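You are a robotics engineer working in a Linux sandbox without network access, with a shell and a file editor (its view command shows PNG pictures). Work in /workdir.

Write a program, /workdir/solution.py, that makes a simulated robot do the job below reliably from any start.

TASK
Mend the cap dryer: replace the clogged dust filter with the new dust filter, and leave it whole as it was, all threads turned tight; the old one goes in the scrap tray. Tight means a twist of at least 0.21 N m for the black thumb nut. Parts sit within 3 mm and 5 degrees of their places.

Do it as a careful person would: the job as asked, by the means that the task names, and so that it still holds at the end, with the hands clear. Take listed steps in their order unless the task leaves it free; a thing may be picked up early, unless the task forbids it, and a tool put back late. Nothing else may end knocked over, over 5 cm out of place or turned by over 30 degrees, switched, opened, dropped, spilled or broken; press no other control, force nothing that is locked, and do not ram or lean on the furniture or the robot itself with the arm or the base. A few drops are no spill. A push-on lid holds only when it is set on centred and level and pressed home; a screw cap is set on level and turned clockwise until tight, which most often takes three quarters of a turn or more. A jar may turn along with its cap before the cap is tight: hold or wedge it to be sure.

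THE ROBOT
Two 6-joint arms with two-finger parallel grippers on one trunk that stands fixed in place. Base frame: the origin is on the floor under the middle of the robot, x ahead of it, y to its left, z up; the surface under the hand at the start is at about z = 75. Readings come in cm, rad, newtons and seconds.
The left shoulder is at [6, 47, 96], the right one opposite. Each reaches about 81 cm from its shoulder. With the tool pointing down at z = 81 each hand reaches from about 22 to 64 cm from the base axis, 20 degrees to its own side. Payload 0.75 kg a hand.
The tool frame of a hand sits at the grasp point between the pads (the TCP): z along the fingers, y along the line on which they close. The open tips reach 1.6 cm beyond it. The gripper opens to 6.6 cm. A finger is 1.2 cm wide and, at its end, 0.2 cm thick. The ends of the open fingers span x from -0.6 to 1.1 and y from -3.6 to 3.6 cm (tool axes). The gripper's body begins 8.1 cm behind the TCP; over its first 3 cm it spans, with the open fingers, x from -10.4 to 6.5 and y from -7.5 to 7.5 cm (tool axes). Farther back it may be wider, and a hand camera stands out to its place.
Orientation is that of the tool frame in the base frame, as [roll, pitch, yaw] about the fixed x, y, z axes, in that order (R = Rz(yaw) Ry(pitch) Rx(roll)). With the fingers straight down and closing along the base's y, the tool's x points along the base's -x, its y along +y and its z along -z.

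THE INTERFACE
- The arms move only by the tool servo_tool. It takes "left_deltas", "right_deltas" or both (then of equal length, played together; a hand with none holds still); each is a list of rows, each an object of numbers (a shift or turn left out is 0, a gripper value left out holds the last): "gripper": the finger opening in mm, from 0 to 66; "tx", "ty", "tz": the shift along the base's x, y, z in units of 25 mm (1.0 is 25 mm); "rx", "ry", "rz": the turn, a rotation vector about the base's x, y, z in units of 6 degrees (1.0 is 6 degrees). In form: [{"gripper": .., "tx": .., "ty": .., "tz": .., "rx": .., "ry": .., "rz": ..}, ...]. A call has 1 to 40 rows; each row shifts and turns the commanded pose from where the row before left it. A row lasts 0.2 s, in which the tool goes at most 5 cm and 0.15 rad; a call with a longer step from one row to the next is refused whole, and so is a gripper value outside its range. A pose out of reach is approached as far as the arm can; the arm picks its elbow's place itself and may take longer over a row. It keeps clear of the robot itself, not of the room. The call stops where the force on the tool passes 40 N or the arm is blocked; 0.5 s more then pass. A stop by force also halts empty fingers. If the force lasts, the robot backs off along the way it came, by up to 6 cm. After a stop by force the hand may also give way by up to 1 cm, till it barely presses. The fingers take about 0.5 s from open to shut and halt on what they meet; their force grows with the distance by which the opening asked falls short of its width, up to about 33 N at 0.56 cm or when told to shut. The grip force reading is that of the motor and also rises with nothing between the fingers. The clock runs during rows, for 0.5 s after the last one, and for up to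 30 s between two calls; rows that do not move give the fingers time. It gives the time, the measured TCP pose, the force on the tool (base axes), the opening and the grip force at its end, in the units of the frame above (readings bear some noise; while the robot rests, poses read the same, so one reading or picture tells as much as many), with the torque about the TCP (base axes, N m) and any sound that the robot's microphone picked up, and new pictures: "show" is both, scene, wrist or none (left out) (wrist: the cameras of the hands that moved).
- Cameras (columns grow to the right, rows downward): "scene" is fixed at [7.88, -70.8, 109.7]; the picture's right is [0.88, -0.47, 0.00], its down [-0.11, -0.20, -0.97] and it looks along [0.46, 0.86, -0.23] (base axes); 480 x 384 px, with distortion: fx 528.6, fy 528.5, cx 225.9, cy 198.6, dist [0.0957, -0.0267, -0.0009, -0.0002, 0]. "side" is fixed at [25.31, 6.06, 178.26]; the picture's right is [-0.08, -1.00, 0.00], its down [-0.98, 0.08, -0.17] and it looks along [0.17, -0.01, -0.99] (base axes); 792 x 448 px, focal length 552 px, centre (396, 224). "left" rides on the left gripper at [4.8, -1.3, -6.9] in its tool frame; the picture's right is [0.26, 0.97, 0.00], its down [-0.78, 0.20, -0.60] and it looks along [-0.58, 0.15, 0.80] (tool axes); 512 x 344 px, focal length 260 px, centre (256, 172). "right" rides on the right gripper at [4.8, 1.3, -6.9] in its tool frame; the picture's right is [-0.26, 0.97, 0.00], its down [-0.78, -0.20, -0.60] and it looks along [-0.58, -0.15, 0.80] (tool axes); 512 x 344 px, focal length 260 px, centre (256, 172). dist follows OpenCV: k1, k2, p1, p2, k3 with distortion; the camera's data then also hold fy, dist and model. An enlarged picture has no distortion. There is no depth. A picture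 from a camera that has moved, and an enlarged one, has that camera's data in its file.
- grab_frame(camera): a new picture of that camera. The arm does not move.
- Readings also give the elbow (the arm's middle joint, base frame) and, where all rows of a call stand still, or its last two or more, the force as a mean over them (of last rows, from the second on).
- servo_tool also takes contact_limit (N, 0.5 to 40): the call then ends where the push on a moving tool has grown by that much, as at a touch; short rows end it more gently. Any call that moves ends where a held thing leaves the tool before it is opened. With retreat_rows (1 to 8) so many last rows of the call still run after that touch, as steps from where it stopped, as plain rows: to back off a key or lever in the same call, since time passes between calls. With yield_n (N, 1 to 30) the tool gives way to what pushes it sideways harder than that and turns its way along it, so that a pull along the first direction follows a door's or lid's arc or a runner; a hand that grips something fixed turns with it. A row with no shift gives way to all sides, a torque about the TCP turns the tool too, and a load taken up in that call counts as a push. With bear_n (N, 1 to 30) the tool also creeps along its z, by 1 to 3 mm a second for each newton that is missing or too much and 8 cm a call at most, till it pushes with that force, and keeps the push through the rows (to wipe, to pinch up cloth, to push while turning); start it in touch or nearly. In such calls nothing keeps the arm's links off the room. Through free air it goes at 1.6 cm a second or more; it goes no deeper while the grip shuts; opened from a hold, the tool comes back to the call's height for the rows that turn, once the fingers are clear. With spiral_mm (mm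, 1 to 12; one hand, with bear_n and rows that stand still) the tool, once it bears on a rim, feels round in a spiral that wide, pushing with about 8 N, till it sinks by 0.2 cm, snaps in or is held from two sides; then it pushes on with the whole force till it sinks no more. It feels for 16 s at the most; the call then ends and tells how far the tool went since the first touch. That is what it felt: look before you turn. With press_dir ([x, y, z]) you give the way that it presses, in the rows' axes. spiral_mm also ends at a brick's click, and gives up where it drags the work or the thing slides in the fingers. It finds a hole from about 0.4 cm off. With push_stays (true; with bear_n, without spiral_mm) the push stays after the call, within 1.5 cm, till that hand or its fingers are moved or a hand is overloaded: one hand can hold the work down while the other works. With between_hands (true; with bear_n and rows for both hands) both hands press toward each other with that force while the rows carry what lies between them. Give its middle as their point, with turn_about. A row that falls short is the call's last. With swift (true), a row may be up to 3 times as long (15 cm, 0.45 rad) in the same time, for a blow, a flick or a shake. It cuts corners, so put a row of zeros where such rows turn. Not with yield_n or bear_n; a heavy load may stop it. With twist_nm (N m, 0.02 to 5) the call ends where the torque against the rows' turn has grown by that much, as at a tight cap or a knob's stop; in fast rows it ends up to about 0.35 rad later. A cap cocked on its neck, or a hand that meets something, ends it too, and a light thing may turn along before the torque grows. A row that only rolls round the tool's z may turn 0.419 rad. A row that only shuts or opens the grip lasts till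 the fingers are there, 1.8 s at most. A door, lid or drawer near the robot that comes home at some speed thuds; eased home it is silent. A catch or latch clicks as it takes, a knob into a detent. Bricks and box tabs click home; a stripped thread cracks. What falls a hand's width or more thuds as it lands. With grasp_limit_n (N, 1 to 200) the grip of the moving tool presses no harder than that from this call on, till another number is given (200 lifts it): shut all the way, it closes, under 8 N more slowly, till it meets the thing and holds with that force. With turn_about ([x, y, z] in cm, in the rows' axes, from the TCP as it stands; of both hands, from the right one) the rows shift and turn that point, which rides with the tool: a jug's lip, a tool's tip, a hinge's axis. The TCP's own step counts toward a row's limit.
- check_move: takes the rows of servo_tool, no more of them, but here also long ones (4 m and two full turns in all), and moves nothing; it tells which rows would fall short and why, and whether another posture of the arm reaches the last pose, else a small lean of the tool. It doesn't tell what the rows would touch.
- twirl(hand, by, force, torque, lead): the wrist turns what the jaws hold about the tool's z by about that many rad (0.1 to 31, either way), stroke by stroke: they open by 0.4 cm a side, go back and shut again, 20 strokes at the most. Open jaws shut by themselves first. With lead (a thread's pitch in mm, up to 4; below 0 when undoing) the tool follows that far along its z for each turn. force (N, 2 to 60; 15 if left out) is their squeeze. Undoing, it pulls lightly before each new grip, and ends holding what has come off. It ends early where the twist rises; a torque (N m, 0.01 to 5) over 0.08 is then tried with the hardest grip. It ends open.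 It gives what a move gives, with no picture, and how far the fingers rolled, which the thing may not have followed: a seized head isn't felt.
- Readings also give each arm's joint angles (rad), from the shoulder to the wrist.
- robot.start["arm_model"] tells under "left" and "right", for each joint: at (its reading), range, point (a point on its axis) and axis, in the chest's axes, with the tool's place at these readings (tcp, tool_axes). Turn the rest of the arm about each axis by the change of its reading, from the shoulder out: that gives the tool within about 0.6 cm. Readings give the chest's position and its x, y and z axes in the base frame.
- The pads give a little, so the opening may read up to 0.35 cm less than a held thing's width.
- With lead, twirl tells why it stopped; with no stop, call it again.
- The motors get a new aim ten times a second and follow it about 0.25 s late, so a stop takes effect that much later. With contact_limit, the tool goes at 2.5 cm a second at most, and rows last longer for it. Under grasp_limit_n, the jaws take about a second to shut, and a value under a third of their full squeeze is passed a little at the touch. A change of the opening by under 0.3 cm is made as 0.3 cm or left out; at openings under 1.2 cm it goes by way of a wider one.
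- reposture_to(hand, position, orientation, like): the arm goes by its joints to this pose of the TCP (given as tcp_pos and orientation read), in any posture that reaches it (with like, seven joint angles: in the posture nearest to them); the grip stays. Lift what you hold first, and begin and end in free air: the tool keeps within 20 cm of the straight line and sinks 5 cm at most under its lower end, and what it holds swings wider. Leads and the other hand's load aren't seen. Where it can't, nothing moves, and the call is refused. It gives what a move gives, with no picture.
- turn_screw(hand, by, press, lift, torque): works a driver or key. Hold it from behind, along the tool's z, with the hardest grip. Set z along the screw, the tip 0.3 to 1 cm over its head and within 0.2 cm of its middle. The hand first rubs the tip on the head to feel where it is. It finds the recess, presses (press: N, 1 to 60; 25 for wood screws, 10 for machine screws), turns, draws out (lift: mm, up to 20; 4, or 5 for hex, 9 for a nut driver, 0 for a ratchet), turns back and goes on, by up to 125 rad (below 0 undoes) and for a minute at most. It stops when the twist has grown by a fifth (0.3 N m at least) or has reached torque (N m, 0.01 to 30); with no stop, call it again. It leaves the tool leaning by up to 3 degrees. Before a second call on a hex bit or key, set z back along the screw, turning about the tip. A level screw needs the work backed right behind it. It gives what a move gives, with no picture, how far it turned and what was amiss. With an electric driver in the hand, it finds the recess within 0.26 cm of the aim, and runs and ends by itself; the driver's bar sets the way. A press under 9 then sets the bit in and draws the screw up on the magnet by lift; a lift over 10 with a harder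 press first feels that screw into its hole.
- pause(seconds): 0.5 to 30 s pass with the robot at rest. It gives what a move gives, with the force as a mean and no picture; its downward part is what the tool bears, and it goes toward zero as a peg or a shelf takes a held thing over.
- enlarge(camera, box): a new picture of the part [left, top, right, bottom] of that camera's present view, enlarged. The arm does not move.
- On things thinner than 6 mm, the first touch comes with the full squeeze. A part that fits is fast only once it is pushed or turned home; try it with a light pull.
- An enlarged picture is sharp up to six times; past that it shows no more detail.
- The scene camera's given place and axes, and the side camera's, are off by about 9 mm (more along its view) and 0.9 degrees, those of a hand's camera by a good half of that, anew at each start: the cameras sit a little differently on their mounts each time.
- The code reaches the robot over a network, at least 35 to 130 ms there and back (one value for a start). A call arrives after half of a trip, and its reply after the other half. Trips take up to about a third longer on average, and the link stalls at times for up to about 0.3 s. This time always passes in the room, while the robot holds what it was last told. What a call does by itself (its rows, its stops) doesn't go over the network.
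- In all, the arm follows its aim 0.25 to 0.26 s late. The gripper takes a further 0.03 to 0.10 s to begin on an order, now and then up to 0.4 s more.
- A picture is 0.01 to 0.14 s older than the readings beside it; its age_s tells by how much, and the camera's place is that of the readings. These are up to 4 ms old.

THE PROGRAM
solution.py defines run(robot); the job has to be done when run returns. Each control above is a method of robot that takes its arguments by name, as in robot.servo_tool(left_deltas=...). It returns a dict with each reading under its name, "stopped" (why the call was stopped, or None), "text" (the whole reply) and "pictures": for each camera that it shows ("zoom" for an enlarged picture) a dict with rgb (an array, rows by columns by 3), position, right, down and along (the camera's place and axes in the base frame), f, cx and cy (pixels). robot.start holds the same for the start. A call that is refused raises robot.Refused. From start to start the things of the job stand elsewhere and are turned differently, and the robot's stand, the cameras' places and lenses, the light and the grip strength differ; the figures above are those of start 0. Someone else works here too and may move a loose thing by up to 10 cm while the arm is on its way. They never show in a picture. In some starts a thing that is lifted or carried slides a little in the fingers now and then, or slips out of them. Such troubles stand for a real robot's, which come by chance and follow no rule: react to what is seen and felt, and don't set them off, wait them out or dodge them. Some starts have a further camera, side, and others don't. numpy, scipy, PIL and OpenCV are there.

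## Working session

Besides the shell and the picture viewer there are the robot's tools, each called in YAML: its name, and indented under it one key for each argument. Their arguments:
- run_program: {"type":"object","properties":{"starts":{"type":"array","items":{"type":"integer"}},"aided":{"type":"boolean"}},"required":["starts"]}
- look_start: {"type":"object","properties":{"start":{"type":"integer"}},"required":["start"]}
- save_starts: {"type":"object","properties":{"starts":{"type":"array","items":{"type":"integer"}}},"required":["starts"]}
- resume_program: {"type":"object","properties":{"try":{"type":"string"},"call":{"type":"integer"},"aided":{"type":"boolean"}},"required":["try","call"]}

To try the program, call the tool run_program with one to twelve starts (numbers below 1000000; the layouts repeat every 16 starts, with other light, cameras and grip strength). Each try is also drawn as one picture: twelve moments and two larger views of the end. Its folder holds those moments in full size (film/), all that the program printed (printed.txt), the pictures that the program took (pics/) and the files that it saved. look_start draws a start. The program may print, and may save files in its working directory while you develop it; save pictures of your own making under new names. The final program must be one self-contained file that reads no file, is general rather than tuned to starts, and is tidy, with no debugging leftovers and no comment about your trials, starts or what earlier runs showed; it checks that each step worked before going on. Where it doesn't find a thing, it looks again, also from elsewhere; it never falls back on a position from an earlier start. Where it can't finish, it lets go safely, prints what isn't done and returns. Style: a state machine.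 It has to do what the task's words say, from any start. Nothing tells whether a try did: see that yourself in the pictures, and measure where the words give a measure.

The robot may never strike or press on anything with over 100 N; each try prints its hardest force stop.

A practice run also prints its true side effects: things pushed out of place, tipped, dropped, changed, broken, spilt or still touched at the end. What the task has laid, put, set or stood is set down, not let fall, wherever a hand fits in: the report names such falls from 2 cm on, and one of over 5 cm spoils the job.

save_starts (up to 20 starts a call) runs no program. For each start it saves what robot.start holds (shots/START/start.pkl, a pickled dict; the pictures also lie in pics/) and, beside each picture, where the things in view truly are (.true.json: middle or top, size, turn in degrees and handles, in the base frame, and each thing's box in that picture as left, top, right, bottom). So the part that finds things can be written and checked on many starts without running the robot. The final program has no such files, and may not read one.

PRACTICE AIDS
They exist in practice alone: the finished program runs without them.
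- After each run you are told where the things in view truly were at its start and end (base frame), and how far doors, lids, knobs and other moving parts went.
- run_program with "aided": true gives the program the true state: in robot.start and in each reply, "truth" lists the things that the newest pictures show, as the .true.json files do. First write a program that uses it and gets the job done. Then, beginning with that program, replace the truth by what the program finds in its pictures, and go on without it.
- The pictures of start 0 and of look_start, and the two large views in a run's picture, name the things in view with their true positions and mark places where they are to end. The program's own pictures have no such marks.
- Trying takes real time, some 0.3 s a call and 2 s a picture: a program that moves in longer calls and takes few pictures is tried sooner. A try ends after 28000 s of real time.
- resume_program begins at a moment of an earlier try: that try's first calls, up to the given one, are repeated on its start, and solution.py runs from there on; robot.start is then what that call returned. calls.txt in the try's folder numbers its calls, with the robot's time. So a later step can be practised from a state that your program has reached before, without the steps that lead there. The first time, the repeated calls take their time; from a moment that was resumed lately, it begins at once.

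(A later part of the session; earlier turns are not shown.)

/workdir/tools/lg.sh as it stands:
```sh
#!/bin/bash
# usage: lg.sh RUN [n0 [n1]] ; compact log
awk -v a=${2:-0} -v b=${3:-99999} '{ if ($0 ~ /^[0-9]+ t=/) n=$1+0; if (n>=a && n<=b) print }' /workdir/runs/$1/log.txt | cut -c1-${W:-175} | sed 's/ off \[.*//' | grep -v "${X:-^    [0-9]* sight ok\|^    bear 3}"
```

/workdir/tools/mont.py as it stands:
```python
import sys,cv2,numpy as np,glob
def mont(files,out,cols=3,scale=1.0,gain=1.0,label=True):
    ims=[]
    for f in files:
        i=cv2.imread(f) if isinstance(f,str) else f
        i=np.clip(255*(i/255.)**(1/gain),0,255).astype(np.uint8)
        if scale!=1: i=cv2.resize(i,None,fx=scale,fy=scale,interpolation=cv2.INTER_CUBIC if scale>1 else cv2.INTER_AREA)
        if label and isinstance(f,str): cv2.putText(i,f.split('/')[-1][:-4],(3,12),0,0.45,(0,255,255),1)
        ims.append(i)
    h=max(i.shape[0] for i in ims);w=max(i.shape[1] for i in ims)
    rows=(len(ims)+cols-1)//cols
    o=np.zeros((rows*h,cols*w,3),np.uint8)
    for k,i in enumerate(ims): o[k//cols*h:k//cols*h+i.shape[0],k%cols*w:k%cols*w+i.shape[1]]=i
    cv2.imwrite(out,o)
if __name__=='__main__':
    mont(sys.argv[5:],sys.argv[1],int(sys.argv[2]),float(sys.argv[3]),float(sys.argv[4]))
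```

```bash
cd /workdir && X="bear 3" W=190 tools/lg.sh 046_start146 745 765; echo ......;  X="bear 3" W=190 tools/lg.sh 046_start146 865 1100
```

```text
747 t=1417 real=1595 RELEASE charcoal filter 
    752 sight ok 0.92/95 tool rel [ 0.03 -0.04 -0.  ] [-0.  0.  0.] dryer [46.58  8.56 75.9 ] 79.7
    752 <genexpr> 0.91/172 [ 0.04 -0.06 -0.05] [ 0.4 -0.7 -0. ] at [46.62  8.51 83.86] tilt 0.8 0.5s
752 t=1422 real=1600 CHOOSE charcoal filter 
752 t=1422 real=1600 CHOOSE filter guard 
752 t=1422 real=1600 LOOK_ROUND filter guard 
    756 sight ok 0.83/43 tool rel [-0.03 -0.01  0.04] [-0.1  0.2  0.1] dryer [46.58  8.56 75.9 ] 79.7
    756 find_loose 0.84/140 [-0.1  -0.03 -0.11] [ 0.  -0.1 -0. ] at [50.15 26.68 75.69] tilt 0.1 0.6s
    756 find_loose 0.88/36 [-0.13  0.05 -0.07] [-0.3 -0.   0.3] at [30.49  0.2  75.73] tilt 0.3 0.4s
    756 find_loose 0.88/36 [-0.13  0.05 -0.07] [-0.3 -0.   0.3] at [30.49  0.2  75.73] tilt 0.3 1.0s
756 t=1429 real=1608 PLAN filter guard 
756 t=1429 real=1609 APPROACH filter guard left -> DRYER lean 5
    760 find_loose 0.03/5 [ 0.18  0.   -0.04] [ 0.1  0.  -0. ] at [29.39 17.66 75.76] tilt 0.1 0.7s
760 t=1439 real=1616 RECOVER filter guard !!!!!! the filter guard isn't where it was
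762 t=1442 real=1617 SEARCH filter guard 
    765 sight ok 1.00/15 tool rel [ 0.   -0.02  0.02] [-0.   0.   0.1] dryer [46.58  8.56 75.9 ] 79.7
    765 find_loose 0.00/0 [0. 0. 0.] [0. 0. 0.] at [50.15 26.68 75.8 ] tilt 0.0 0.7s
    765 find_loose 0.35/6 [ -5.31 -10.97   0.03] [ 0.   0.1 51.4] at [44.84 15.71 75.83] tilt 0.1 4.6s
    765 find_loose 0.79/247 [-0.11 -0.02 -0.08] [-0.1 -0.2 -0.1] at [30.51  0.13 75.72] tilt 0.2 0.9s
    765 find_loose 0.83/116 [ 1.49 -5.15 -0.06] [0.1 0.2 0. ] at [30.7  12.5  75.74] tilt 0.2 0.8s
765 t=1446 real=1635 CHOOSE filter guard 
765 t=1446 real=1635 LOOK_ROUND filter guard 
    768 sight ok 1.00/36 tool rel [-0.04  0.03  0.03] [ 0.   0.1 -0.1] dryer [46.57  8.56 75.9 ] 79.7
    768 find_loose 0.86/142 [-0.02 -0.   -0.09] [ 0.1 -0.   0. ] at [50.13 26.68 75.71] tilt 0.1 0.6s
    768 find_loose 0.94/33 [-0.08  0.06 -0.06] [-0.2  0.1 -0. ] at [30.43  0.19 75.74] tilt 0.2 0.4s
    768 find_loose 0.94/33 [-0.08  0.06 -0.06] [-0.2  0.1 -0. ] at [30.43  0.19 75.74] tilt 0.2 0.9s
......
865 t=1613 real=1744 GRASP second thumb nut 
    870 find_loose 0.95/79 [-0.01  0.   -0.04] [-0.   0.4 -0. ] at [36.58 13.44 75.76] tilt 0.4 0.4s
874 t=1621 real=1748 LIFT second thumb nut 
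    878 inspect_hold 1.00/66 [ 0.02  0.04 -0.  ] [ 0.2  0.8 -0.1] at [36.63 13.28 78.43] tilt 1.4 0.2s
878 t=1625 real=1751 CARRY second thumb nut 
878 t=1625 real=1751 PEEK second thumb nut 
    886 inspect_hold 0.91/60 [-0.    0.01 -0.02] [ 0.5  0.1 -0. ] at [44.5  16.66 86.33] tilt 0.9 0.2s
    886 sight ok 0.69/88 tool rel [ 0.02  0.07 -0.28] [ 0.5 -0.2 -0. ] dryer [46.57  8.57 75.9 ] 79.8
886 t=1644 real=1762 SEAT second thumb nut 
    891 inspect_hold 0.89/59 [ 0.01 -0.03  0.04] [-0.9 -0.5  0. ] at [48.27 16.52 84.08] tilt 1.5 0.2s
    891 sight ok 0.60/52 tool rel [0.   0.07 0.04] [-0.1 -0.2 -0.1] dryer [46.59  8.58 75.9 ] 79.6
    steer [-0.16  0.02 -0.52] [-0.1 -0.1  0. ] -> [-0.01 -0.04 -0.52] [-0.5 -0.5  0. ] 3
    pressed [ 0.26 -0.22 -0.97] [-0.6 -0.7  0.2] part in dryer [ 8.12 -0.2   6.75] F [-2.   0.3  7.4] 4.5s
898 t=1660 real=1771 RELEASE second thumb nut 
    903 sight ok 0.60/57 tool rel [ 0.01 -0.01 -0.03] [-0.  -0.   0.1] dryer [46.57  8.58 75.9 ] 79.6
    903 <genexpr> 0.24/17 [ 0.35 -0.34  0.11] [ 0.2 -0.1  0. ] at [48.41 16.3  82.63] tilt 0.3 0.3s
903 t=1664 real=1778 RECOVER second thumb nut !!!!!! the second thumb nut doesn't show on its seat
905 t=1669 real=1779 SEARCH second thumb nut 
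    908 sight ok 0.62/95 tool rel [-0.11 -0.08  0.28] [-0.4  0.2 -0.2] dryer [46.61  8.54 75.9 ] 79.7
    908 find_loose 0.72/34 [-0.14  0.28 -0.01] [ 0.   0.3 -1.1] at [30.37  0.4  75.79] tilt 0.3 0.5s
    908 find_loose 0.72/34 [-0.14  0.28 -0.01] [ 0.   0.3 -1.1] at [30.37  0.4  75.79] tilt 0.3 0.9s
    908 <genexpr> 0.42/22 [ 0.23  0.04 -0.1 ] [-0.2  0.4  0. ] at [48.31 16.65 82.42] tilt 0.4 0.2s
    908 <genexpr> 0.40/23 [0.52 0.08 0.01] [ 0.1  0.2 -0. ] at [48.6  16.68 84.03] tilt 0.2 0.2s
    908 find_loose 1.00/5 [-5.7   2.25 -0.02] [0.1 0.  0. ] at [42.36 18.89 75.78] tilt 0.1 0.1s
    908 find_loose 0.44/18 [0.1  0.01 0.02] [0. 0. 0.] at [48.16 16.65 81.32] tilt 0.0 0.3s
    913 sight ok 0.77/126 tool rel [ 0.09  0.05 -0.03] [-0.2 -0.8  0.4] dryer [46.67  8.5  75.91] 79.9
    913 find_loose 0.79/54 [0.07 0.14 0.02] [ 0.  -0.   0.2] at [30.58  0.26 75.82] tilt 0.0 0.6s
    913 find_loose 0.79/54 [0.07 0.14 0.02] [ 0.  -0.   0.2] at [30.58  0.26 75.82] tilt 0.0 1.6s
    913 <genexpr> 0.33/15 [-0.46 -0.06 -0.17] [ 0.  -0.7  0. ] at [47.65 16.52 82.36] tilt 0.7 0.2s
    913 <genexpr> 0.40/19 [-0.86 -0.19 -0.28] [ 0.2 -1.4 -0. ] at [47.25 16.39 83.75] tilt 1.4 0.2s
    913 find_loose 0.67/4 [-13.43 -10.87  -0.02] [-0.  0.  0.] at [34.62  5.77 75.78] tilt 0.0 0.2s
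    913 find_loose 0.46/16 [-0.09 -0.02 -0.05] [-0. -0. -0.] at [47.97 16.63 81.25] tilt 0.0 0.4s
    916 sight ok 0.71/163 tool rel [-0.05  0.03 -0.02] [-0.2  0.2 -0. ] dryer [46.7   8.46 75.92] 80.0
    916 find_loose 0.79/212 [ 0.14 -0.04 -0.2 ] [-0.2 -0.4  0.5] at [30.64  0.09 75.6 ] tilt 0.5 0.5s
    916 <genexpr> 0.51/21 [-0.35  0.09 -0.05] [-0.  -0.6  0. ] at [47.77 16.63 82.49] tilt 0.6 0.2s
    916 <genexpr> 0.41/17 [-0.62  0.14 -0.01] [ 0.2 -0.  -0. ] at [47.5  16.68 84.03] tilt 0.2 0.2s
    916 find_loose 0.91/10 [ -8.17 -27.24   0.03] [-0.1  0.1  0. ] at [ 39.88 -10.59  75.83] tilt 0.1 0.4s
    916 find_loose 0.54/19 [-0.16  0.    0.  ] [ 0.  -0.1  0. ] at [47.89 16.64 81.3 ] tilt 0.1 0.8s
    919 sight ok 0.81/79 tool rel [ 0.11 -0.02  0.09] [-0.1 -0.2 -0.2] dryer [46.72  8.45 75.92] 80.0
    919 find_loose 0.00/0 [0. 0. 0.] [0. 0. 0.] at [30.64  0.09 75.8 ] tilt 0.0 0.2s
    919 find_loose 0.00/0 [0. 0. 0.] [0. 0. 0.] at [30.64  0.09 75.8 ] tilt 0.0 0.4s
    919 <genexpr> 0.29/14 [ 0.89  0.14 -0.57] [-0.5  1.3  0. ] at [49.04 16.66 81.96] tilt 1.3 0.2s
    919 <genexpr> 0.04/2 [ 0.06 -0.03 -0.03] [0.  0.1 0. ] at [48.21 16.49 84.01] tilt 0.1 0.3s
    919 find_loose 0.42/18 [ 3.78 -3.69  0.01] [ 0.1  0.1 -0. ] at [65.84 12.95 75.81] tilt 0.1 0.3s
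    919 find_loose 0.50/24 [ 4.3  -5.94 -0.04] [ 0. -0. -0.] at [66.35 10.7  81.26] tilt 0.0 0.5s
    922 sight ok 0.84/32 tool rel [-0.06  0.02  0.02] [-0.1  0.2  0.1] dryer [46.71  8.45 75.91] 80.0
    922 find_loose 0.00/0 [0. 0. 0.] [0. 0. 0.] at [30.64  0.09 75.8 ] tilt 0.0 0.2s
    922 find_loose 0.00/0 [0. 0. 0.] [0. 0. 0.] at [30.64  0.09 75.8 ] tilt 0.0 0.8s
    922 <genexpr> 0.30/11 [ 0.38  0.9  -0.13] [-0.2  0.2  0. ] at [48.52 17.43 82.4 ] tilt 0.3 0.2s
    922 <genexpr> 0.33/4 [ 0.06 -0.17  0.11] [ 0.2  0.  -0. ] at [48.2  16.36 84.14] tilt 0.2 0.2s
    922 find_loose 0.29/12 [11.26  0.92 -0.03] [-0. -0. -0.] at [66.32 29.69 75.77] tilt 0.0 0.4s
    922 find_loose 0.41/12 [9.19 2.9  0.01] [-0.2 -0.   0. ] at [64.25 31.67 81.31] tilt 0.2 0.4s
    925 sight ok 0.74/37 tool rel [-0.   -0.02  0.01] [-0.   0.   0.1] dryer [46.71  8.45 75.91] 80.0
    925 find_loose 0.00/0 [0. 0. 0.] [0. 0. 0.] at [30.64  0.09 75.8 ] tilt 0.0 0.1s
    925 find_loose 0.00/0 [0. 0. 0.] [0. 0. 0.] at [30.64  0.09 75.8 ] tilt 0.0 0.4s
    925 <genexpr> 0.33/15 [1.06 0.66 0.01] [-1.2  1.4  0. ] at [49.2  17.18 82.54] tilt 1.8 0.2s
    925 <genexpr> 0.21/10 [0.   0.66 0.05] [ 0.1  0.1 -0. ] at [48.15 17.19 84.08] tilt 0.1 0.2s
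    925 find_loose 0.00/0 [0. 0. 0.] [-0. -0.  0.] at [41.05 28.77 75.8 ] tilt 0.0 0.3s
    925 find_loose 0.29/12 [  6.63 -11.66   0.  ] [ 0.  -0.1  0. ] at [47.68 17.1  81.3 ] tilt 0.1 0.4s
    928 sight ok 0.85/68 tool rel [ 0.08 -0.07 -0.06] [-0.1  0.1  0.1] dryer [46.64  8.5  75.95] 79.9
    928 find_loose 0.83/120 [-0.06  0.11  0.08] [-0.3 -0.5 -0.4] at [30.58  0.2  75.88] tilt 0.6 0.4s
    928 <genexpr> 0.00/0 [0. 0. 0.] [0. 0. 0.] at [48.07 16.58 82.57] tilt 0.0 0.1s
    928 <genexpr> 0.00/0 [0. 0. 0.] [0. 0. 0.] at [48.07 16.58 84.07] tilt 0.0 0.1s
    928 find_loose 0.77/10 [9.63 1.71 0.01] [-0.1  0.  -0. ] at [43.68 18.35 75.81] tilt 0.1 0.3s
    928 find_loose 0.42/5 [-0.03 -7.89 -0.03] [-0.  0. -0.] at [34.03  8.75 81.27] tilt 0.0 0.4s
    931 sight ok 0.86/191 tool rel [ 0.09 -0.05 -0.04] [ 0.2  0.1 -0.1] dryer [46.63  8.51 75.95] 80.0
    931 find_loose 0.74/315 [-0.04 -0.   -0.03] [-0.4 -0.3  0.1] at [30.54  0.19 75.77] tilt 0.5 0.7s
    931 <genexpr> 0.33/5 [-0.7  -0.21 -0.02] [ 0.  -0.1 -0. ] at [47.35 16.38 82.55] tilt 0.1 0.2s
    931 <genexpr> 0.00/0 [0. 0. 0.] [0. 0. 0.] at [48.06 16.58 84.07] tilt 0.0 0.2s
    931 find_loose 1.00/5 [ 0.39 -0.17  0.01] [ 0. -0.  0.] at [41.44  4.35 75.81] tilt 0.0 0.3s
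    931 find_loose 0.50/19 [ 4.16 -4.15 -0.02] [-0.  0. -0.] at [45.22  0.37 81.28] tilt 0.0 0.4s
    936 sight ok 0.72/155 tool rel [ 0.05  0.08 -0.01] [ 0.1 -0.   0.1] dryer [46.64  8.5  75.95] 80.0
    936 find_loose 0.88/22 [0.01 0.05 0.  ] [ 0.2 -0.  -0.2] at [30.55  0.24 75.8 ] tilt 0.2 0.7s
    936 find_loose 0.88/22 [0.01 0.05 0.  ] [ 0.2 -0.  -0.2] at [30.55  0.24 75.8 ] tilt 0.2 1.4s
    936 <genexpr> 0.00/0 [0. 0. 0.] [0. 0. 0.] at [48.07 16.57 82.57] tilt 0.0 0.0s
    936 <genexpr> 0.00/0 [0. 0. 0.] [0. 0. 0.] at [48.07 16.57 84.07] tilt 0.0 0.0s
    936 find_loose 0.39/14 [ 9.4   8.1  -0.01] [ 0. -0.  0.] at [64.45 12.62 75.79] tilt 0.0 0.4s
    936 find_loose 0.35/13 [-9.94 -4.17 -0.05] [-0.   0.1 -0. ] at [45.12  0.34 81.25] tilt 0.1 0.4s
    939 sight FAILED 0.25/1 tool rel [0. 0. 0.] [0. 0. 0.] dryer [46.64  8.5  75.95] 80.0
    939 find_loose 0.00/0 [0. 0. 0.] [0. 0. 0.] at [30.54  0.19 75.8 ] tilt 0.0 0.4s
    939 find_loose 0.00/0 [0. 0. 0.] [0. 0. 0.] at [30.54  0.19 75.8 ] tilt 0.0 0.7s
    939 find_loose 0.34/13 [ 3.01 -8.52  0.05] [ 0.  0. -0.] at [65.07 32.37 75.85] tilt 0.0 0.4s
    939 find_loose 0.38/14 [ 2.12 -6.65 -0.02] [-0.  -0.1  0. ] at [64.17 34.24 81.28] tilt 0.1 0.4s
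    942 sight FAILED 0.00/0 tool rel [0. 0. 0.] [0. 0. 0.] dryer [46.64  8.5  75.95] 80.0
    942 find_loose 0.00/0 [0. 0. 0.] [0. 0. 0.] at [30.54  0.19 75.8 ] tilt 0.0 0.5s
    942 find_loose 0.00/0 [0. 0. 0.] [0. 0. 0.] at [30.54  0.19 75.8 ] tilt 0.0 0.9s
    942 find_loose 0.00/0 [-0.01 -0.01  0.  ] [ 0. -0. -0.] at [48.04 44.63 75.8 ] tilt 0.0 0.4s
    942 find_loose 0.44/7 [ 6.16  7.59 -0.01] [-0.1 -0.   0. ] at [54.21 52.23 81.29] tilt 0.1 0.5s
    945 sight FAILED 1.00/9 tool rel [0. 0. 0.] [0. 0. 0.] dryer [46.64  8.5  75.95] 80.0
    945 find_loose 0.00/0 [0. 0. 0.] [0. 0. 0.] at [30.54  0.19 75.8 ] tilt 0.0 0.1s
    945 find_loose 0.00/0 [0. 0. 0.] [0. 0. 0.] at [30.54  0.19 75.8 ] tilt 0.0 0.4s
    945 find_loose 0.00/0 [ 4.94 -9.3   0.08] [0.1 0.  0. ] at [38.99 31.6  75.88] tilt 0.1 0.4s
    945 find_loose 0.32/6 [10.43  3.54 -0.05] [-0.2 -0.  -0. ] at [44.49 44.43 81.25] tilt 0.2 0.5s
    948 sight FAILED 1.00/1 tool rel [0. 0. 0.] [0. 0. 0.] dryer [46.64  8.5  75.95] 80.0
    948 find_loose 0.87/39 [ 0.07  0.16 -0.05] [-0.3 -0.  -0.1] at [30.6   0.36 75.75] tilt 0.3 0.7s
    948 find_loose 0.87/39 [ 0.07  0.16 -0.05] [-0.3 -0.  -0.1] at [30.6   0.36 75.75] tilt 0.3 1.4s
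    948 find_loose 0.26/11 [-5.34 -1.65  0.02] [-0.   0.1  0. ] at [18.47 28.99 75.82] tilt 0.1 0.4s
    948 find_loose 0.00/0 [-0.6   8.77  0.  ] [0. 0. 0.] at [23.21 39.41 81.3 ] tilt 0.0 0.4s
    951 sight FAILED 0.00/0 tool rel [0. 0. 0.] [0. 0. 0.] dryer [46.64  8.5  75.95] 80.0
    951 find_loose 0.87/86 [ 0.05  0.11 -0.13] [-0.2  0.1 -0.4] at [30.59  0.3  75.67] tilt 0.2 0.8s
    951 find_loose 0.39/16 [-1.85 -6.58  0.01] [ 0. -0.  0.] at [18.2  10.06 75.81] tilt 0.1 0.4s
    951 find_loose 0.30/12 [ 6.04 -7.79  0.  ] [-0.   0.2  0. ] at [26.09  8.85 81.3 ] tilt 0.2 0.5s
    954 sight FAILED 0.00/0 tool rel [0. 0. 0.] [0. 0. 0.] dryer [46.64  8.5  75.95] 80.0
    954 find_loose 0.86/305 [-0.05  0.05 -0.02] [-0.6 -0.2  0.3] at [30.53  0.36 75.78] tilt 0.7 0.9s
    954 find_loose 0.31/10 [ 1.5   1.42 -0.01] [-0.1 -0.  -0. ] at [25.31  4.06 75.79] tilt 0.1 0.5s
    954 find_loose 0.36/18 [ 3.4   2.72 -0.04] [-0.1 -0.1 -0. ] at [27.2   5.36 81.26] tilt 0.2 0.6s
    957 sight ok 1.00/38 tool rel [-0.03 -0.14 -0.18] [-0.2  0.  -0.1] dryer [46.64  8.5  75.95] 80.0
    957 find_loose 0.80/254 [ 0.13 -0.12 -0.15] [-0.4 -0.4  0. ] at [30.66  0.24 75.65] tilt 0.6 0.8s
    957 <genexpr> 0.00/0 [0. 0. 0.] [0. 0. 0.] at [48.07 16.57 82.57] tilt 0.0 0.1s
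    957 <genexpr> 0.00/0 [0. 0. 0.] [0. 0. 0.] at [48.07 16.57 84.07] tilt 0.0 0.1s
    957 find_loose 0.91/10 [ 5.85 -2.98 -0.03] [-0.1  0.   0. ] at [ 39.91 -10.59  75.77] tilt 0.2 0.4s
    957 find_loose 0.67/6 [-3.34  8.14 -0.  ] [0. 0. 0.] at [30.72  0.53 81.3 ] tilt 0.0 0.6s
    960 sight ok 0.98/41 tool rel [-0.07  0.21 -0.16] [ 0.3 -0.2 -0.2] dryer [46.65  8.49 75.95] 80.0
    960 find_loose 0.83/126 [-0.23  0.05 -0.29] [0.1 0.1 0.3] at [30.43  0.29 75.51] tilt 0.1 0.8s
    960 <genexpr> 0.00/0 [0. 0. 0.] [0. 0. 0.] at [48.08 16.56 82.57] tilt 0.0 0.0s
    960 <genexpr> 0.00/0 [0. 0. 0.] [0. 0. 0.] at [48.08 16.56 84.07] tilt 0.0 0.0s
    960 find_loose 0.79/11 [-8.25  0.86 -0.  ] [-0.   0.1  0. ] at [ 39.8 -10.5  75.8] tilt 0.1 0.4s
    960 find_loose 0.45/22 [ 2.5  -1.87 -0.08] [ 0.1  0.1 -0. ] at [ 50.55 -13.23  81.22] tilt 0.2 0.5s
    965 sight ok 0.74/66 tool rel [-0.07  0.14  0.46] [-0.5  0.1 -0.4] dryer [46.66  8.48 75.97] 79.9
    965 find_loose 0.61/17 [0.3  0.33 0.05] [ 0.3  0.1 -5.9] at [30.73  0.62 75.85] tilt 0.3 0.5s
    965 find_loose 0.61/17 [0.3  0.33 0.05] [ 0.3  0.1 -5.9] at [30.73  0.62 75.85] tilt 0.3 1.4s
    965 <genexpr> 0.00/0 [0. 0. 0.] [0. 0. 0.] at [48.1  16.55 82.59] tilt 0.0 0.1s
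    965 <genexpr> 0.00/0 [0. 0. 0.] [0. 0. 0.] at [48.1  16.55 84.09] tilt 0.0 0.1s
    965 find_loose 0.60/6 [-10.93  -3.94   0.16] [ 0.2  0.1 -0. ] at [ 51.13 -11.55  75.96] tilt 0.2 0.4s
965 t=1880 real=2036 CHOOSE second thumb nut 
965 t=1880 real=2036 LOOK_ROUND second thumb nut 
965 t=1880 real=2036 PLAN second thumb nut 
965 t=1880 real=2038 MAKE_ROOM second thumb nut 
965 t=1880 real=2038 PLAN dome cage 
965 t=1880 real=2039 APPROACH dome cage left -> BOARD lean 5
    970 find_loose 0.84/274 [ 0.06 -0.15  0.53] [-0.8 -0.1 -0.8] at [30.49  0.14 76.05] tilt 0.8 1.8s
    973 find_loose 0.81/327 [-0.03  0.03  0.01] [ 0.1  0.1 -0. ] at [30.46  0.17 76.06] tilt 0.7 1.5s
973 t=1905 real=2050 GRASP dome cage 
    977 find_loose 0.77/290 [-0.   -0.02  0.03] [ 0.  0. -0.] at [30.45  0.15 76.08] tilt 0.7 1.1s
981 t=1920 real=2063 LIFT dome cage 
    985 inspect_hold 0.71/238 [ 0.13  0.06 -0.01] [ 0.1  0.1 -0. ] at [30.55  0.24 78.5 ] tilt 0.6 1.1s
985 t=1923 real=2067 CARRY dome cage 
993 t=1944 real=2079 SET_DOWN dome cage 
    995 inspect_hold 0.72/242 [-0.01  0.01 -0.01] [ 0.  -0.1 -0. ] at [32.13 25.27 78.24] tilt 0.1 1.0s
    pressed [-0.01  0.02 -0.71] [-0.1 -0.1  0. ] part in dryer [14.   17.09 -0.11] F [ 1.7 -0.2  8.8] 4.5s
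998 t=1952 real=2087 RELEASE dome cage 
    1003 find_loose 0.77/241 [0.02 0.03 0.02] [-0.1 -0.4 -0.2] at [32.33 25.3  75.82] tilt 0.4 1.3s
1003 t=1956 real=2098 CHOOSE dome cage 
1003 t=1956 real=2098 CHOOSE second thumb nut 
1003 t=1956 real=2098 LOOK_ROUND second thumb nut 
1003 t=1956 real=2098 PLAN second thumb nut 
1003 t=1956 real=2099 MAKE_ROOM second thumb nut 
1003 t=1956 real=2099 PLAN first thumb nut 
1004 t=1972 real=2104 APPROACH first thumb nut right -> BOARD lean 0
    1008 find_loose 0.94/60 [0.18 0.31 0.08] [-0.5  0.3 -0. ] at [ 39.8  -10.42  75.89] tilt 1.0 0.4s
    1011 find_loose 0.92/70 [ 0.01 -0.04 -0.04] [ 0.   0.1 -0. ] at [ 39.81 -10.46  75.85] tilt 1.0 0.4s
1011 t=1984 real=2111 GRASP first thumb nut 
    1016 find_loose 0.98/79 [0.01 0.06 0.  ] [ 0.4 -0.2  0. ] at [ 39.82 -10.4   75.85] tilt 0.6 0.4s
1018 t=1990 real=2114 LIFT first thumb nut 
    1022 inspect_hold 0.94/64 [ 0.04 -0.04 -0.01] [ 0.1  0.1 -0. ] at [ 39.68 -10.59  78.15] tilt 0.8 0.3s
1022 t=1994 real=2118 CARRY first thumb nut 
1023 t=1998 real=2122 SET_DOWN first thumb nut 
    1025 inspect_hold 0.97/64 [-0.   -0.01 -0.01] [-0.3 -0.1 -0. ] at [35.28 -7.5  78.59] tilt 0.1 0.3s
    pressed [ 0.02  0.02 -0.88] [ 0.2 -0.2 -0. ] part in dryer [-18.09   8.49  -0.14] F [0.2 1.4 7.5] 4.4s
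1028 t=2005 real=2128 RELEASE first thumb nut 
    1033 find_loose 0.97/74 [ 0.03 -0.02  0.08] [-0.4 -0.2 -0. ] at [35.15 -7.85 75.88] tilt 0.4 0.4s
1033 t=2009 real=2131 CHOOSE first thumb nut 
1033 t=2009 real=2131 CHOOSE second thumb nut 
1033 t=2009 real=2131 LOOK_ROUND second thumb nut 
1033 t=2009 real=2131 PLAN second thumb nut 
1033 t=2009 real=2132 MAKE_ROOM second thumb nut 
1033 t=2009 real=2132 RECOVER second thumb nut !!!!!! no arm can move the second thumb nut
1035 t=2013 real=2133 SEARCH second thumb nut 
    1040 sight ok 0.84/92 tool rel [0.12 0.   0.27] [-0.1 -0.4 -0. ] dryer [46.69  8.5  75.97] 79.9
    1040 find_loose 0.00/0 [0. 0. 0.] [0. 0. 0.] at [32.33 25.3  75.8 ] tilt 0.0 0.3s
    1040 find_loose 0.00/0 [0. 0. 0.] [0. 0. 0.] at [32.33 25.3  75.8 ] tilt 0.0 0.6s
    1040 <genexpr> 0.00/0 [0. 0. 0.] [0. 0. 0.] at [48.13 16.57 82.59] tilt 0.0 0.1s
    1040 <genexpr> 0.00/0 [0. 0. 0.] [0. 0. 0.] at [48.13 16.57 84.09] tilt 0.0 0.1s
    1040 find_loose 0.42/19 [  1.75 -10.74   0.01] [-0.  -0.1  0. ] at [ 56.1  -19.52  75.81] tilt 0.1 0.3s
    1040 find_loose 0.55/28 [-1.96 -5.17 -0.06] [0.1 0.  0. ] at [ 52.39 -13.95  81.24] tilt 0.1 0.5s
    1045 sight ok 0.72/67 tool rel [-0.12 -0.11 -0.04] [-0.2  0.6  0.2] dryer [46.66  8.48 75.97] 79.9
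    1045 find_loose 0.00/0 [0. 0. 0.] [0. 0. 0.] at [32.33 25.3  75.8 ] tilt 0.0 0.1s
    1045 find_loose 0.00/0 [0. 0. 0.] [0. 0. 0.] at [32.33 25.3  75.8 ] tilt 0.0 0.5s
    1045 <genexpr> 0.00/0 [0. 0. 0.] [0. 0. 0.] at [48.11 16.55 82.59] tilt 0.0 0.0s
    1045 <genexpr> 0.00/0 [0. 0. 0.] [0. 0. 0.] at [48.11 16.55 84.09] tilt 0.0 0.0s
    1045 find_loose 0.37/15 [  1.85 -10.81  -0.01] [ 0.   0.1 -0. ] at [ 56.2  -19.59  75.79] tilt 0.1 0.5s
    1045 find_loose 0.67/28 [-2.93 -5.55 -0.02] [-0.  0.  0.] at [ 51.43 -14.33  81.28] tilt 0.0 0.5s
1045 t=2042 real=2165 CHOOSE second thumb nut 
1045 t=2042 real=2165 LOOK_ROUND second thumb nut 
1045 t=2042 real=2165 PLAN second thumb nut 
1045 t=2042 real=2167 APPROACH second thumb nut right -> BOARD lean 10
    1048 find_loose 0.50/32 [-1.13 -0.76 -0.24] [ 0.  -0.2  0. ] at [ 50.3  -15.09  81.04] tilt 0.2 0.4s
    1051 find_loose 0.47/41 [-1.38 -1.43  0.12] [-0.4 -0.3 -0. ] at [ 48.92 -16.52  81.15] tilt 0.7 0.4s
1051 t=2062 real=2178 RECOVER second thumb nut !!!!!! the second thumb nut isn't where it was
1053 t=2067 real=2179 SEARCH second thumb nut 
    1056 sight ok 0.69/41 tool rel [-0.13 -0.03  0.02] [ 0.   0.2 -0.1] dryer [46.66  8.47 75.97] 79.9
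    1056 find_loose 0.00/0 [0. 0. 0.] [0. 0. 0.] at [32.33 25.3  75.8 ] tilt 0.0 0.4s
    1056 find_loose 0.00/0 [0. 0. 0.] [0. 0. 0.] at [32.33 25.3  75.8 ] tilt 0.0 0.8s
    1056 <genexpr> 0.00/0 [0. 0. 0.] [0. 0. 0.] at [48.1  16.54 82.59] tilt 0.0 0.0s
    1056 <genexpr> 0.00/0 [0. 0. 0.] [0. 0. 0.] at [48.1  16.54 84.09] tilt 0.0 0.0s
    1056 find_loose 0.53/24 [-4.15  6.42 -0.04] [-0. -0. -0.] at [46.14 -8.66 75.76] tilt 0.0 0.2s
    1056 find_loose 0.56/28 [-1.13  0.64 -0.03] [-0.1  0.2  0. ] at [ 49.16 -14.45  81.27] tilt 0.2 0.5s
    1059 sight ok 0.88/15 tool rel [ 0.24 -0.04  0.3 ] [ 0.  -0.7 -0.2] dryer [46.62  8.43 75.97] 79.8
    1059 find_loose 0.00/0 [0. 0. 0.] [0. 0. 0.] at [32.33 25.3  75.8 ] tilt 0.0 0.3s
    1059 find_loose 0.00/0 [0. 0. 0.] [0. 0. 0.] at [32.33 25.3  75.8 ] tilt 0.0 0.7s
    1059 <genexpr> 0.00/0 [0. 0. 0.] [0. 0. 0.] at [48.07 16.5  82.59] tilt 0.0 0.0s
    1059 <genexpr> 0.00/0 [0. 0. 0.] [0. 0. 0.] at [48.07 16.5  84.09] tilt 0.0 0.1s
    1059 find_loose 0.34/14 [6.24 6.1  0.03] [-0.1  0.1  0. ] at [56.54 -8.99 75.83] tilt 0.1 0.3s
    1059 find_loose 0.50/21 [ 1.59  0.14 -0.05] [0. 0. 0.] at [ 51.89 -14.95  81.25] tilt 0.0 0.5s
    1062 sight ok 1.00/27 tool rel [-0.12  0.05 -0.19] [ 0.4  0.6 -0.1] dryer [46.59  8.41 75.98] 79.8
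    1062 find_loose 0.00/0 [0. 0. 0.] [0. 0. 0.] at [32.33 25.3  75.8 ] tilt 0.0 0.1s
    1062 find_loose 0.00/0 [0. 0. 0.] [0. 0. 0.] at [32.33 25.3  75.8 ] tilt 0.0 0.5s
    1062 <genexpr> 0.00/0 [0. 0. 0.] [0. 0. 0.] at [48.05 16.48 82.6 ] tilt 0.0 0.0s
    1062 <genexpr> 0.00/0 [0. 0. 0.] [0. 0. 0.] at [48.05 16.48 84.1 ] tilt 0.0 0.0s
    1062 find_loose 0.59/24 [6.01 6.12 0.04] [ 0. -0.  0.] at [56.31 -8.97 75.84] tilt 0.1 0.6s
    1062 find_loose 0.64/27 [13.37 23.65 -0.02] [-0.1  0.   0. ] at [63.67  8.56 81.28] tilt 0.1 0.8s
1062 t=2104 real=2218 CHOOSE second thumb nut 
1062 t=2104 real=2218 LOOK_ROUND second thumb nut 
1062 t=2104 real=2218 PLAN second thumb nut 
1062 t=2104 real=2219 MAKE_ROOM second thumb nut 
1062 t=2104 real=2219 RECOVER second thumb nut !!!!!! no arm can move the second thumb nut
1064 t=2115 real=2222 SEARCH second thumb nut 
    1068 sight ok 0.63/76 tool rel [-0.09  0.03  0.04] [ 0.   0.2 -0.1] dryer [46.59  8.41 75.98] 79.8
    1068 find_loose 0.00/0 [0. 0. 0.] [0. 0. 0.] at [32.33 25.3  75.8 ] tilt 0.0 0.1s
    1068 find_loose 0.00/0 [0. 0. 0.] [0. 0. 0.] at [32.33 25.3  75.8 ] tilt 0.0 0.6s
    1068 <genexpr> 0.31/15 [ 0.84  0.28 -0.62] [-0.6  1.2 -0. ] at [48.89 16.76 81.98] tilt 1.3 0.2s
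    1068 <genexpr> 0.04/2 [ 0.14 -0.01 -0.08] [0.  0.2 0. ] at [48.19 16.47 84.02] tilt 0.2 0.3s
    1068 find_loose 0.80/4 [ 8.15  9.63 -0.02] [-0.  -0.1 -0. ] at [64.82 30.32 75.78] tilt 0.1 0.5s
    1068 find_loose 0.35/16 [-6.81 -4.19  0.02] [-0.  0. -0.] at [49.86 16.5  81.32] tilt 0.0 0.5s
    1071 sight ok 0.77/240 tool rel [ 0.06 -0.04 -0.14] [ 0.4 -0.3  0.1] dryer [46.55  8.43 75.99] 79.8
    1071 find_loose 1.00/8 [-0.08 -0.16 -0.03] [ 0.1  0.1 -0. ] at [32.25 25.14 75.77] tilt 0.2 0.3s
    1071 find_loose 1.00/8 [-0.08 -0.16 -0.03] [ 0.1  0.1 -0. ] at [32.25 25.14 75.77] tilt 0.2 0.8s
    1071 <genexpr> 0.40/20 [ 0.49 -0.5  -0.29] [0.7 0.7 0. ] at [48.48 16.   82.32] tilt 1.0 0.3s
    1071 <genexpr> 0.19/10 [ 0.39 -0.52 -0.31] [ 0.6  0.7 -0. ] at [48.38 15.98 83.8 ] tilt 0.9 0.3s
    1071 find_loose 1.00/5 [ 0.32 -5.82 -0.04] [-0.   0.1  0. ] at [49.99  2.74 75.76] tilt 0.1 0.2s
    1071 find_loose 0.44/17 [-1.44  7.75  0.06] [-0.   0.1 -0. ] at [48.23 16.31 81.36] tilt 0.1 0.4s
    1076 sight ok 0.63/149 tool rel [0.05 0.02 0.04] [-0.1 -0.3 -0.5] dryer [46.54  8.43 75.99] 79.8
    1076 find_loose 0.00/0 [0. 0. 0.] [0. 0. 0.] at [32.33 25.3  75.8 ] tilt 0.0 0.5s
    1076 find_loose 0.00/0 [0. 0. 0.] [0. 0. 0.] at [32.33 25.3  75.8 ] tilt 0.0 1.8s
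    1076 <genexpr> 0.35/13 [-0.64 -0.58 -0.92] [ 0.4 -0.6  0. ] at [47.35 15.93 81.68] tilt 0.7 0.2s
    1076 <genexpr> 0.33/12 [ 0.38 -0.81 -0.25] [0.9 0.6 0. ] at [48.37 15.69 83.86] tilt 1.1 0.3s
    1076 find_loose 0.32/13 [ 1.07 -7.39  0.05] [-0.  -0.1 -0. ] at [ 57.73 -10.96  75.85] tilt 0.1 0.4s
    1076 find_loose 0.38/10 [-8.6  -5.82 -0.04] [-0.2  0.1  0. ] at [48.07 -9.39 81.26] tilt 0.2 0.4s
    1081 sight ok 0.79/30 tool rel [0.01 0.01 0.09] [-0.  -0.   0.2] dryer [46.54  8.44 75.98] 79.8
    1081 find_loose 0.79/11 [-0.02 -0.11  0.02] [ 0.  -0.  -1.3] at [32.3  25.19 75.82] tilt 0.0 0.8s
    1081 find_loose 0.79/11 [-0.02 -0.11  0.02] [ 0.  -0.  -1.3] at [32.3  25.19 75.82] tilt 0.0 2.2s
    1081 <genexpr> 0.45/10 [ 0.17  0.84 -0.49] [-1.4  0.3  0. ] at [48.16 17.34 82.11] tilt 1.4 0.4s
    1081 <genexpr> 0.30/3 [ 0.22  0.08 -0.05] [-0.1  0.3 -0. ] at [48.21 16.59 84.06] tilt 0.3 0.3s
    1081 find_loose 0.43/3 [-11.82  -4.81   0.03] [ 0.1 -0.2  0. ] at [37.85 28.   75.83] tilt 0.2 0.5s
    1081 find_loose 0.67/4 [-9.62 -4.69  0.02] [-0.  0.  0.] at [40.05 28.12 81.32] tilt 0.0 0.4s
    1084 sight ok 0.85/92 tool rel [-0.09 -0.07 -0.16] [-0.   0.1  0.2] dryer [46.55  8.44 75.99] 79.8
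    1084 find_loose 0.81/306 [ 0.14 -0.2   0.01] [-0.6 -0.1  0.6] at [32.47 25.1  75.81] tilt 0.6 1.3s
    1084 <genexpr> 0.46/23 [-0.41  0.12 -0.17] [-0.2 -0.3 -0. ] at [47.6  16.63 82.43] tilt 0.4 0.5s
    1084 <genexpr> 0.28/15 [ 0.04 -0.02  0.03] [-0.1 -0.1  0. ] at [48.05 16.49 84.13] tilt 0.1 0.4s
    1084 find_loose 0.29/6 [-8.97  8.48  0.02] [0.1 0.  0. ] at [30.45 31.04 75.82] tilt 0.1 0.5s
    1084 find_loose 0.47/19 [10.79 -6.58 -0.04] [-0.2  0.   0. ] at [50.21 15.98 81.26] tilt 0.2 0.6s
    1088 sight ok 0.67/154 tool rel [ 0.01 -0.04 -0.07] [-0.1 -0.1  0.1] dryer [46.54  8.45 75.99] 79.8
    1088 find_loose 0.79/298 [ 0.04  0.1  -0.13] [-0.7 -0.1  0. ] at [32.51 25.2  75.67] tilt 0.7 0.9s
    1088 <genexpr> 0.31/5 [-0.04 -0.04 -0.06] [ 0.1 -0.  -0. ] at [47.96 16.48 82.55] tilt 0.1 0.2s
    1088 <genexpr> 0.00/0 [0.24 0.86 0.67] [0.1 1.8 6.7] at [48.24 17.38 84.78] tilt 1.8 0.1s
    1088 find_loose 0.26/10 [-6.72 10.33 -0.02] [ 0.  -0.1  0. ] at [28.95 18.9  75.78] tilt 0.1 0.4s
    1088 find_loose 0.37/13 [ 9.41 -8.19  0.03] [0. 0. 0.] at [45.08  0.37 81.33] tilt 0.0 0.4s
    1093 sight ok 0.72/100 tool rel [-0.04 -0.   -0.09] [-0.  0.  0.] dryer [46.54  8.45 76.  ] 79.8
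    1093 find_loose 0.00/0 [0. 0. 0.] [0. 0. 0.] at [32.51 25.2  75.8 ] tilt 0.0 0.5s
    1093 find_loose 0.00/0 [0. 0. 0.] [0. 0. 0.] at [32.51 25.2  75.8 ] tilt 0.0 1.3s
    1093 <genexpr> 0.00/0 [0. 0. 0.] [0. 0. 0.] at [48.   16.52 82.62] tilt 0.0 0.0s
    1093 <genexpr> 0.00/0 [0. 0. 0.] [0. 0. 0.] at [48.   16.52 84.12] tilt 0.0 0.0s
    1093 find_loose 0.67/4 [10.41 -7.04  0.04] [ 0.1 -0.  -0. ] at [ 49.83 -12.47  75.84] tilt 0.1 0.3s
    1093 find_loose 0.44/18 [ 8.86 -5.89  0.06] [-0.  0. -0.] at [ 48.28 -11.33  81.36] tilt 0.0 0.5s
    1097 sight FAILED 0.00/0 tool rel [0. 0. 0.] [0. 0. 0.] dryer [46.54  8.45 76.  ] 79.8
    1097 find_loose 0.00/0 [0. 0. 0.] [0. 0. 0.] at [32.51 25.2  75.8 ] tilt 0.0 0.3s
    1097 find_loose 0.00/0 [0. 0. 0.] [0. 0. 0.] at [32.51 25.2  75.8 ] tilt 0.0 0.7s
    1097 find_loose 0.38/17 [-4.3  -3.79 -0.01] [ 0. -0.  0.] at [ 45.37 -19.48  75.79] tilt 0.0 0.3s
    1097 find_loose 0.48/23 [ 1.72  0.52 -0.16] [-0.1  0.6  0. ] at [ 51.39 -15.16  81.14] tilt 0.6 0.5s
1097 t=2250 real=2367 GIVE_UP second thumb nut !!!!!! the second thumb nut can't be found
Stopped, because the second thumb nut can't be found. Not done: second thumb nut to the dryer; first thumb nut to the dryer; dome cage to the dryer.
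```

```bash
cd /workdir && rm -f v/m.png; R=runs/046_start146; python3 tools/mont.py v/m.png 2 1.0 1.0 $R/o0891.jpg $R/o0903.jpg $R/o0908.jpg $R/o0913.jpg
```

```text
(no output)
```

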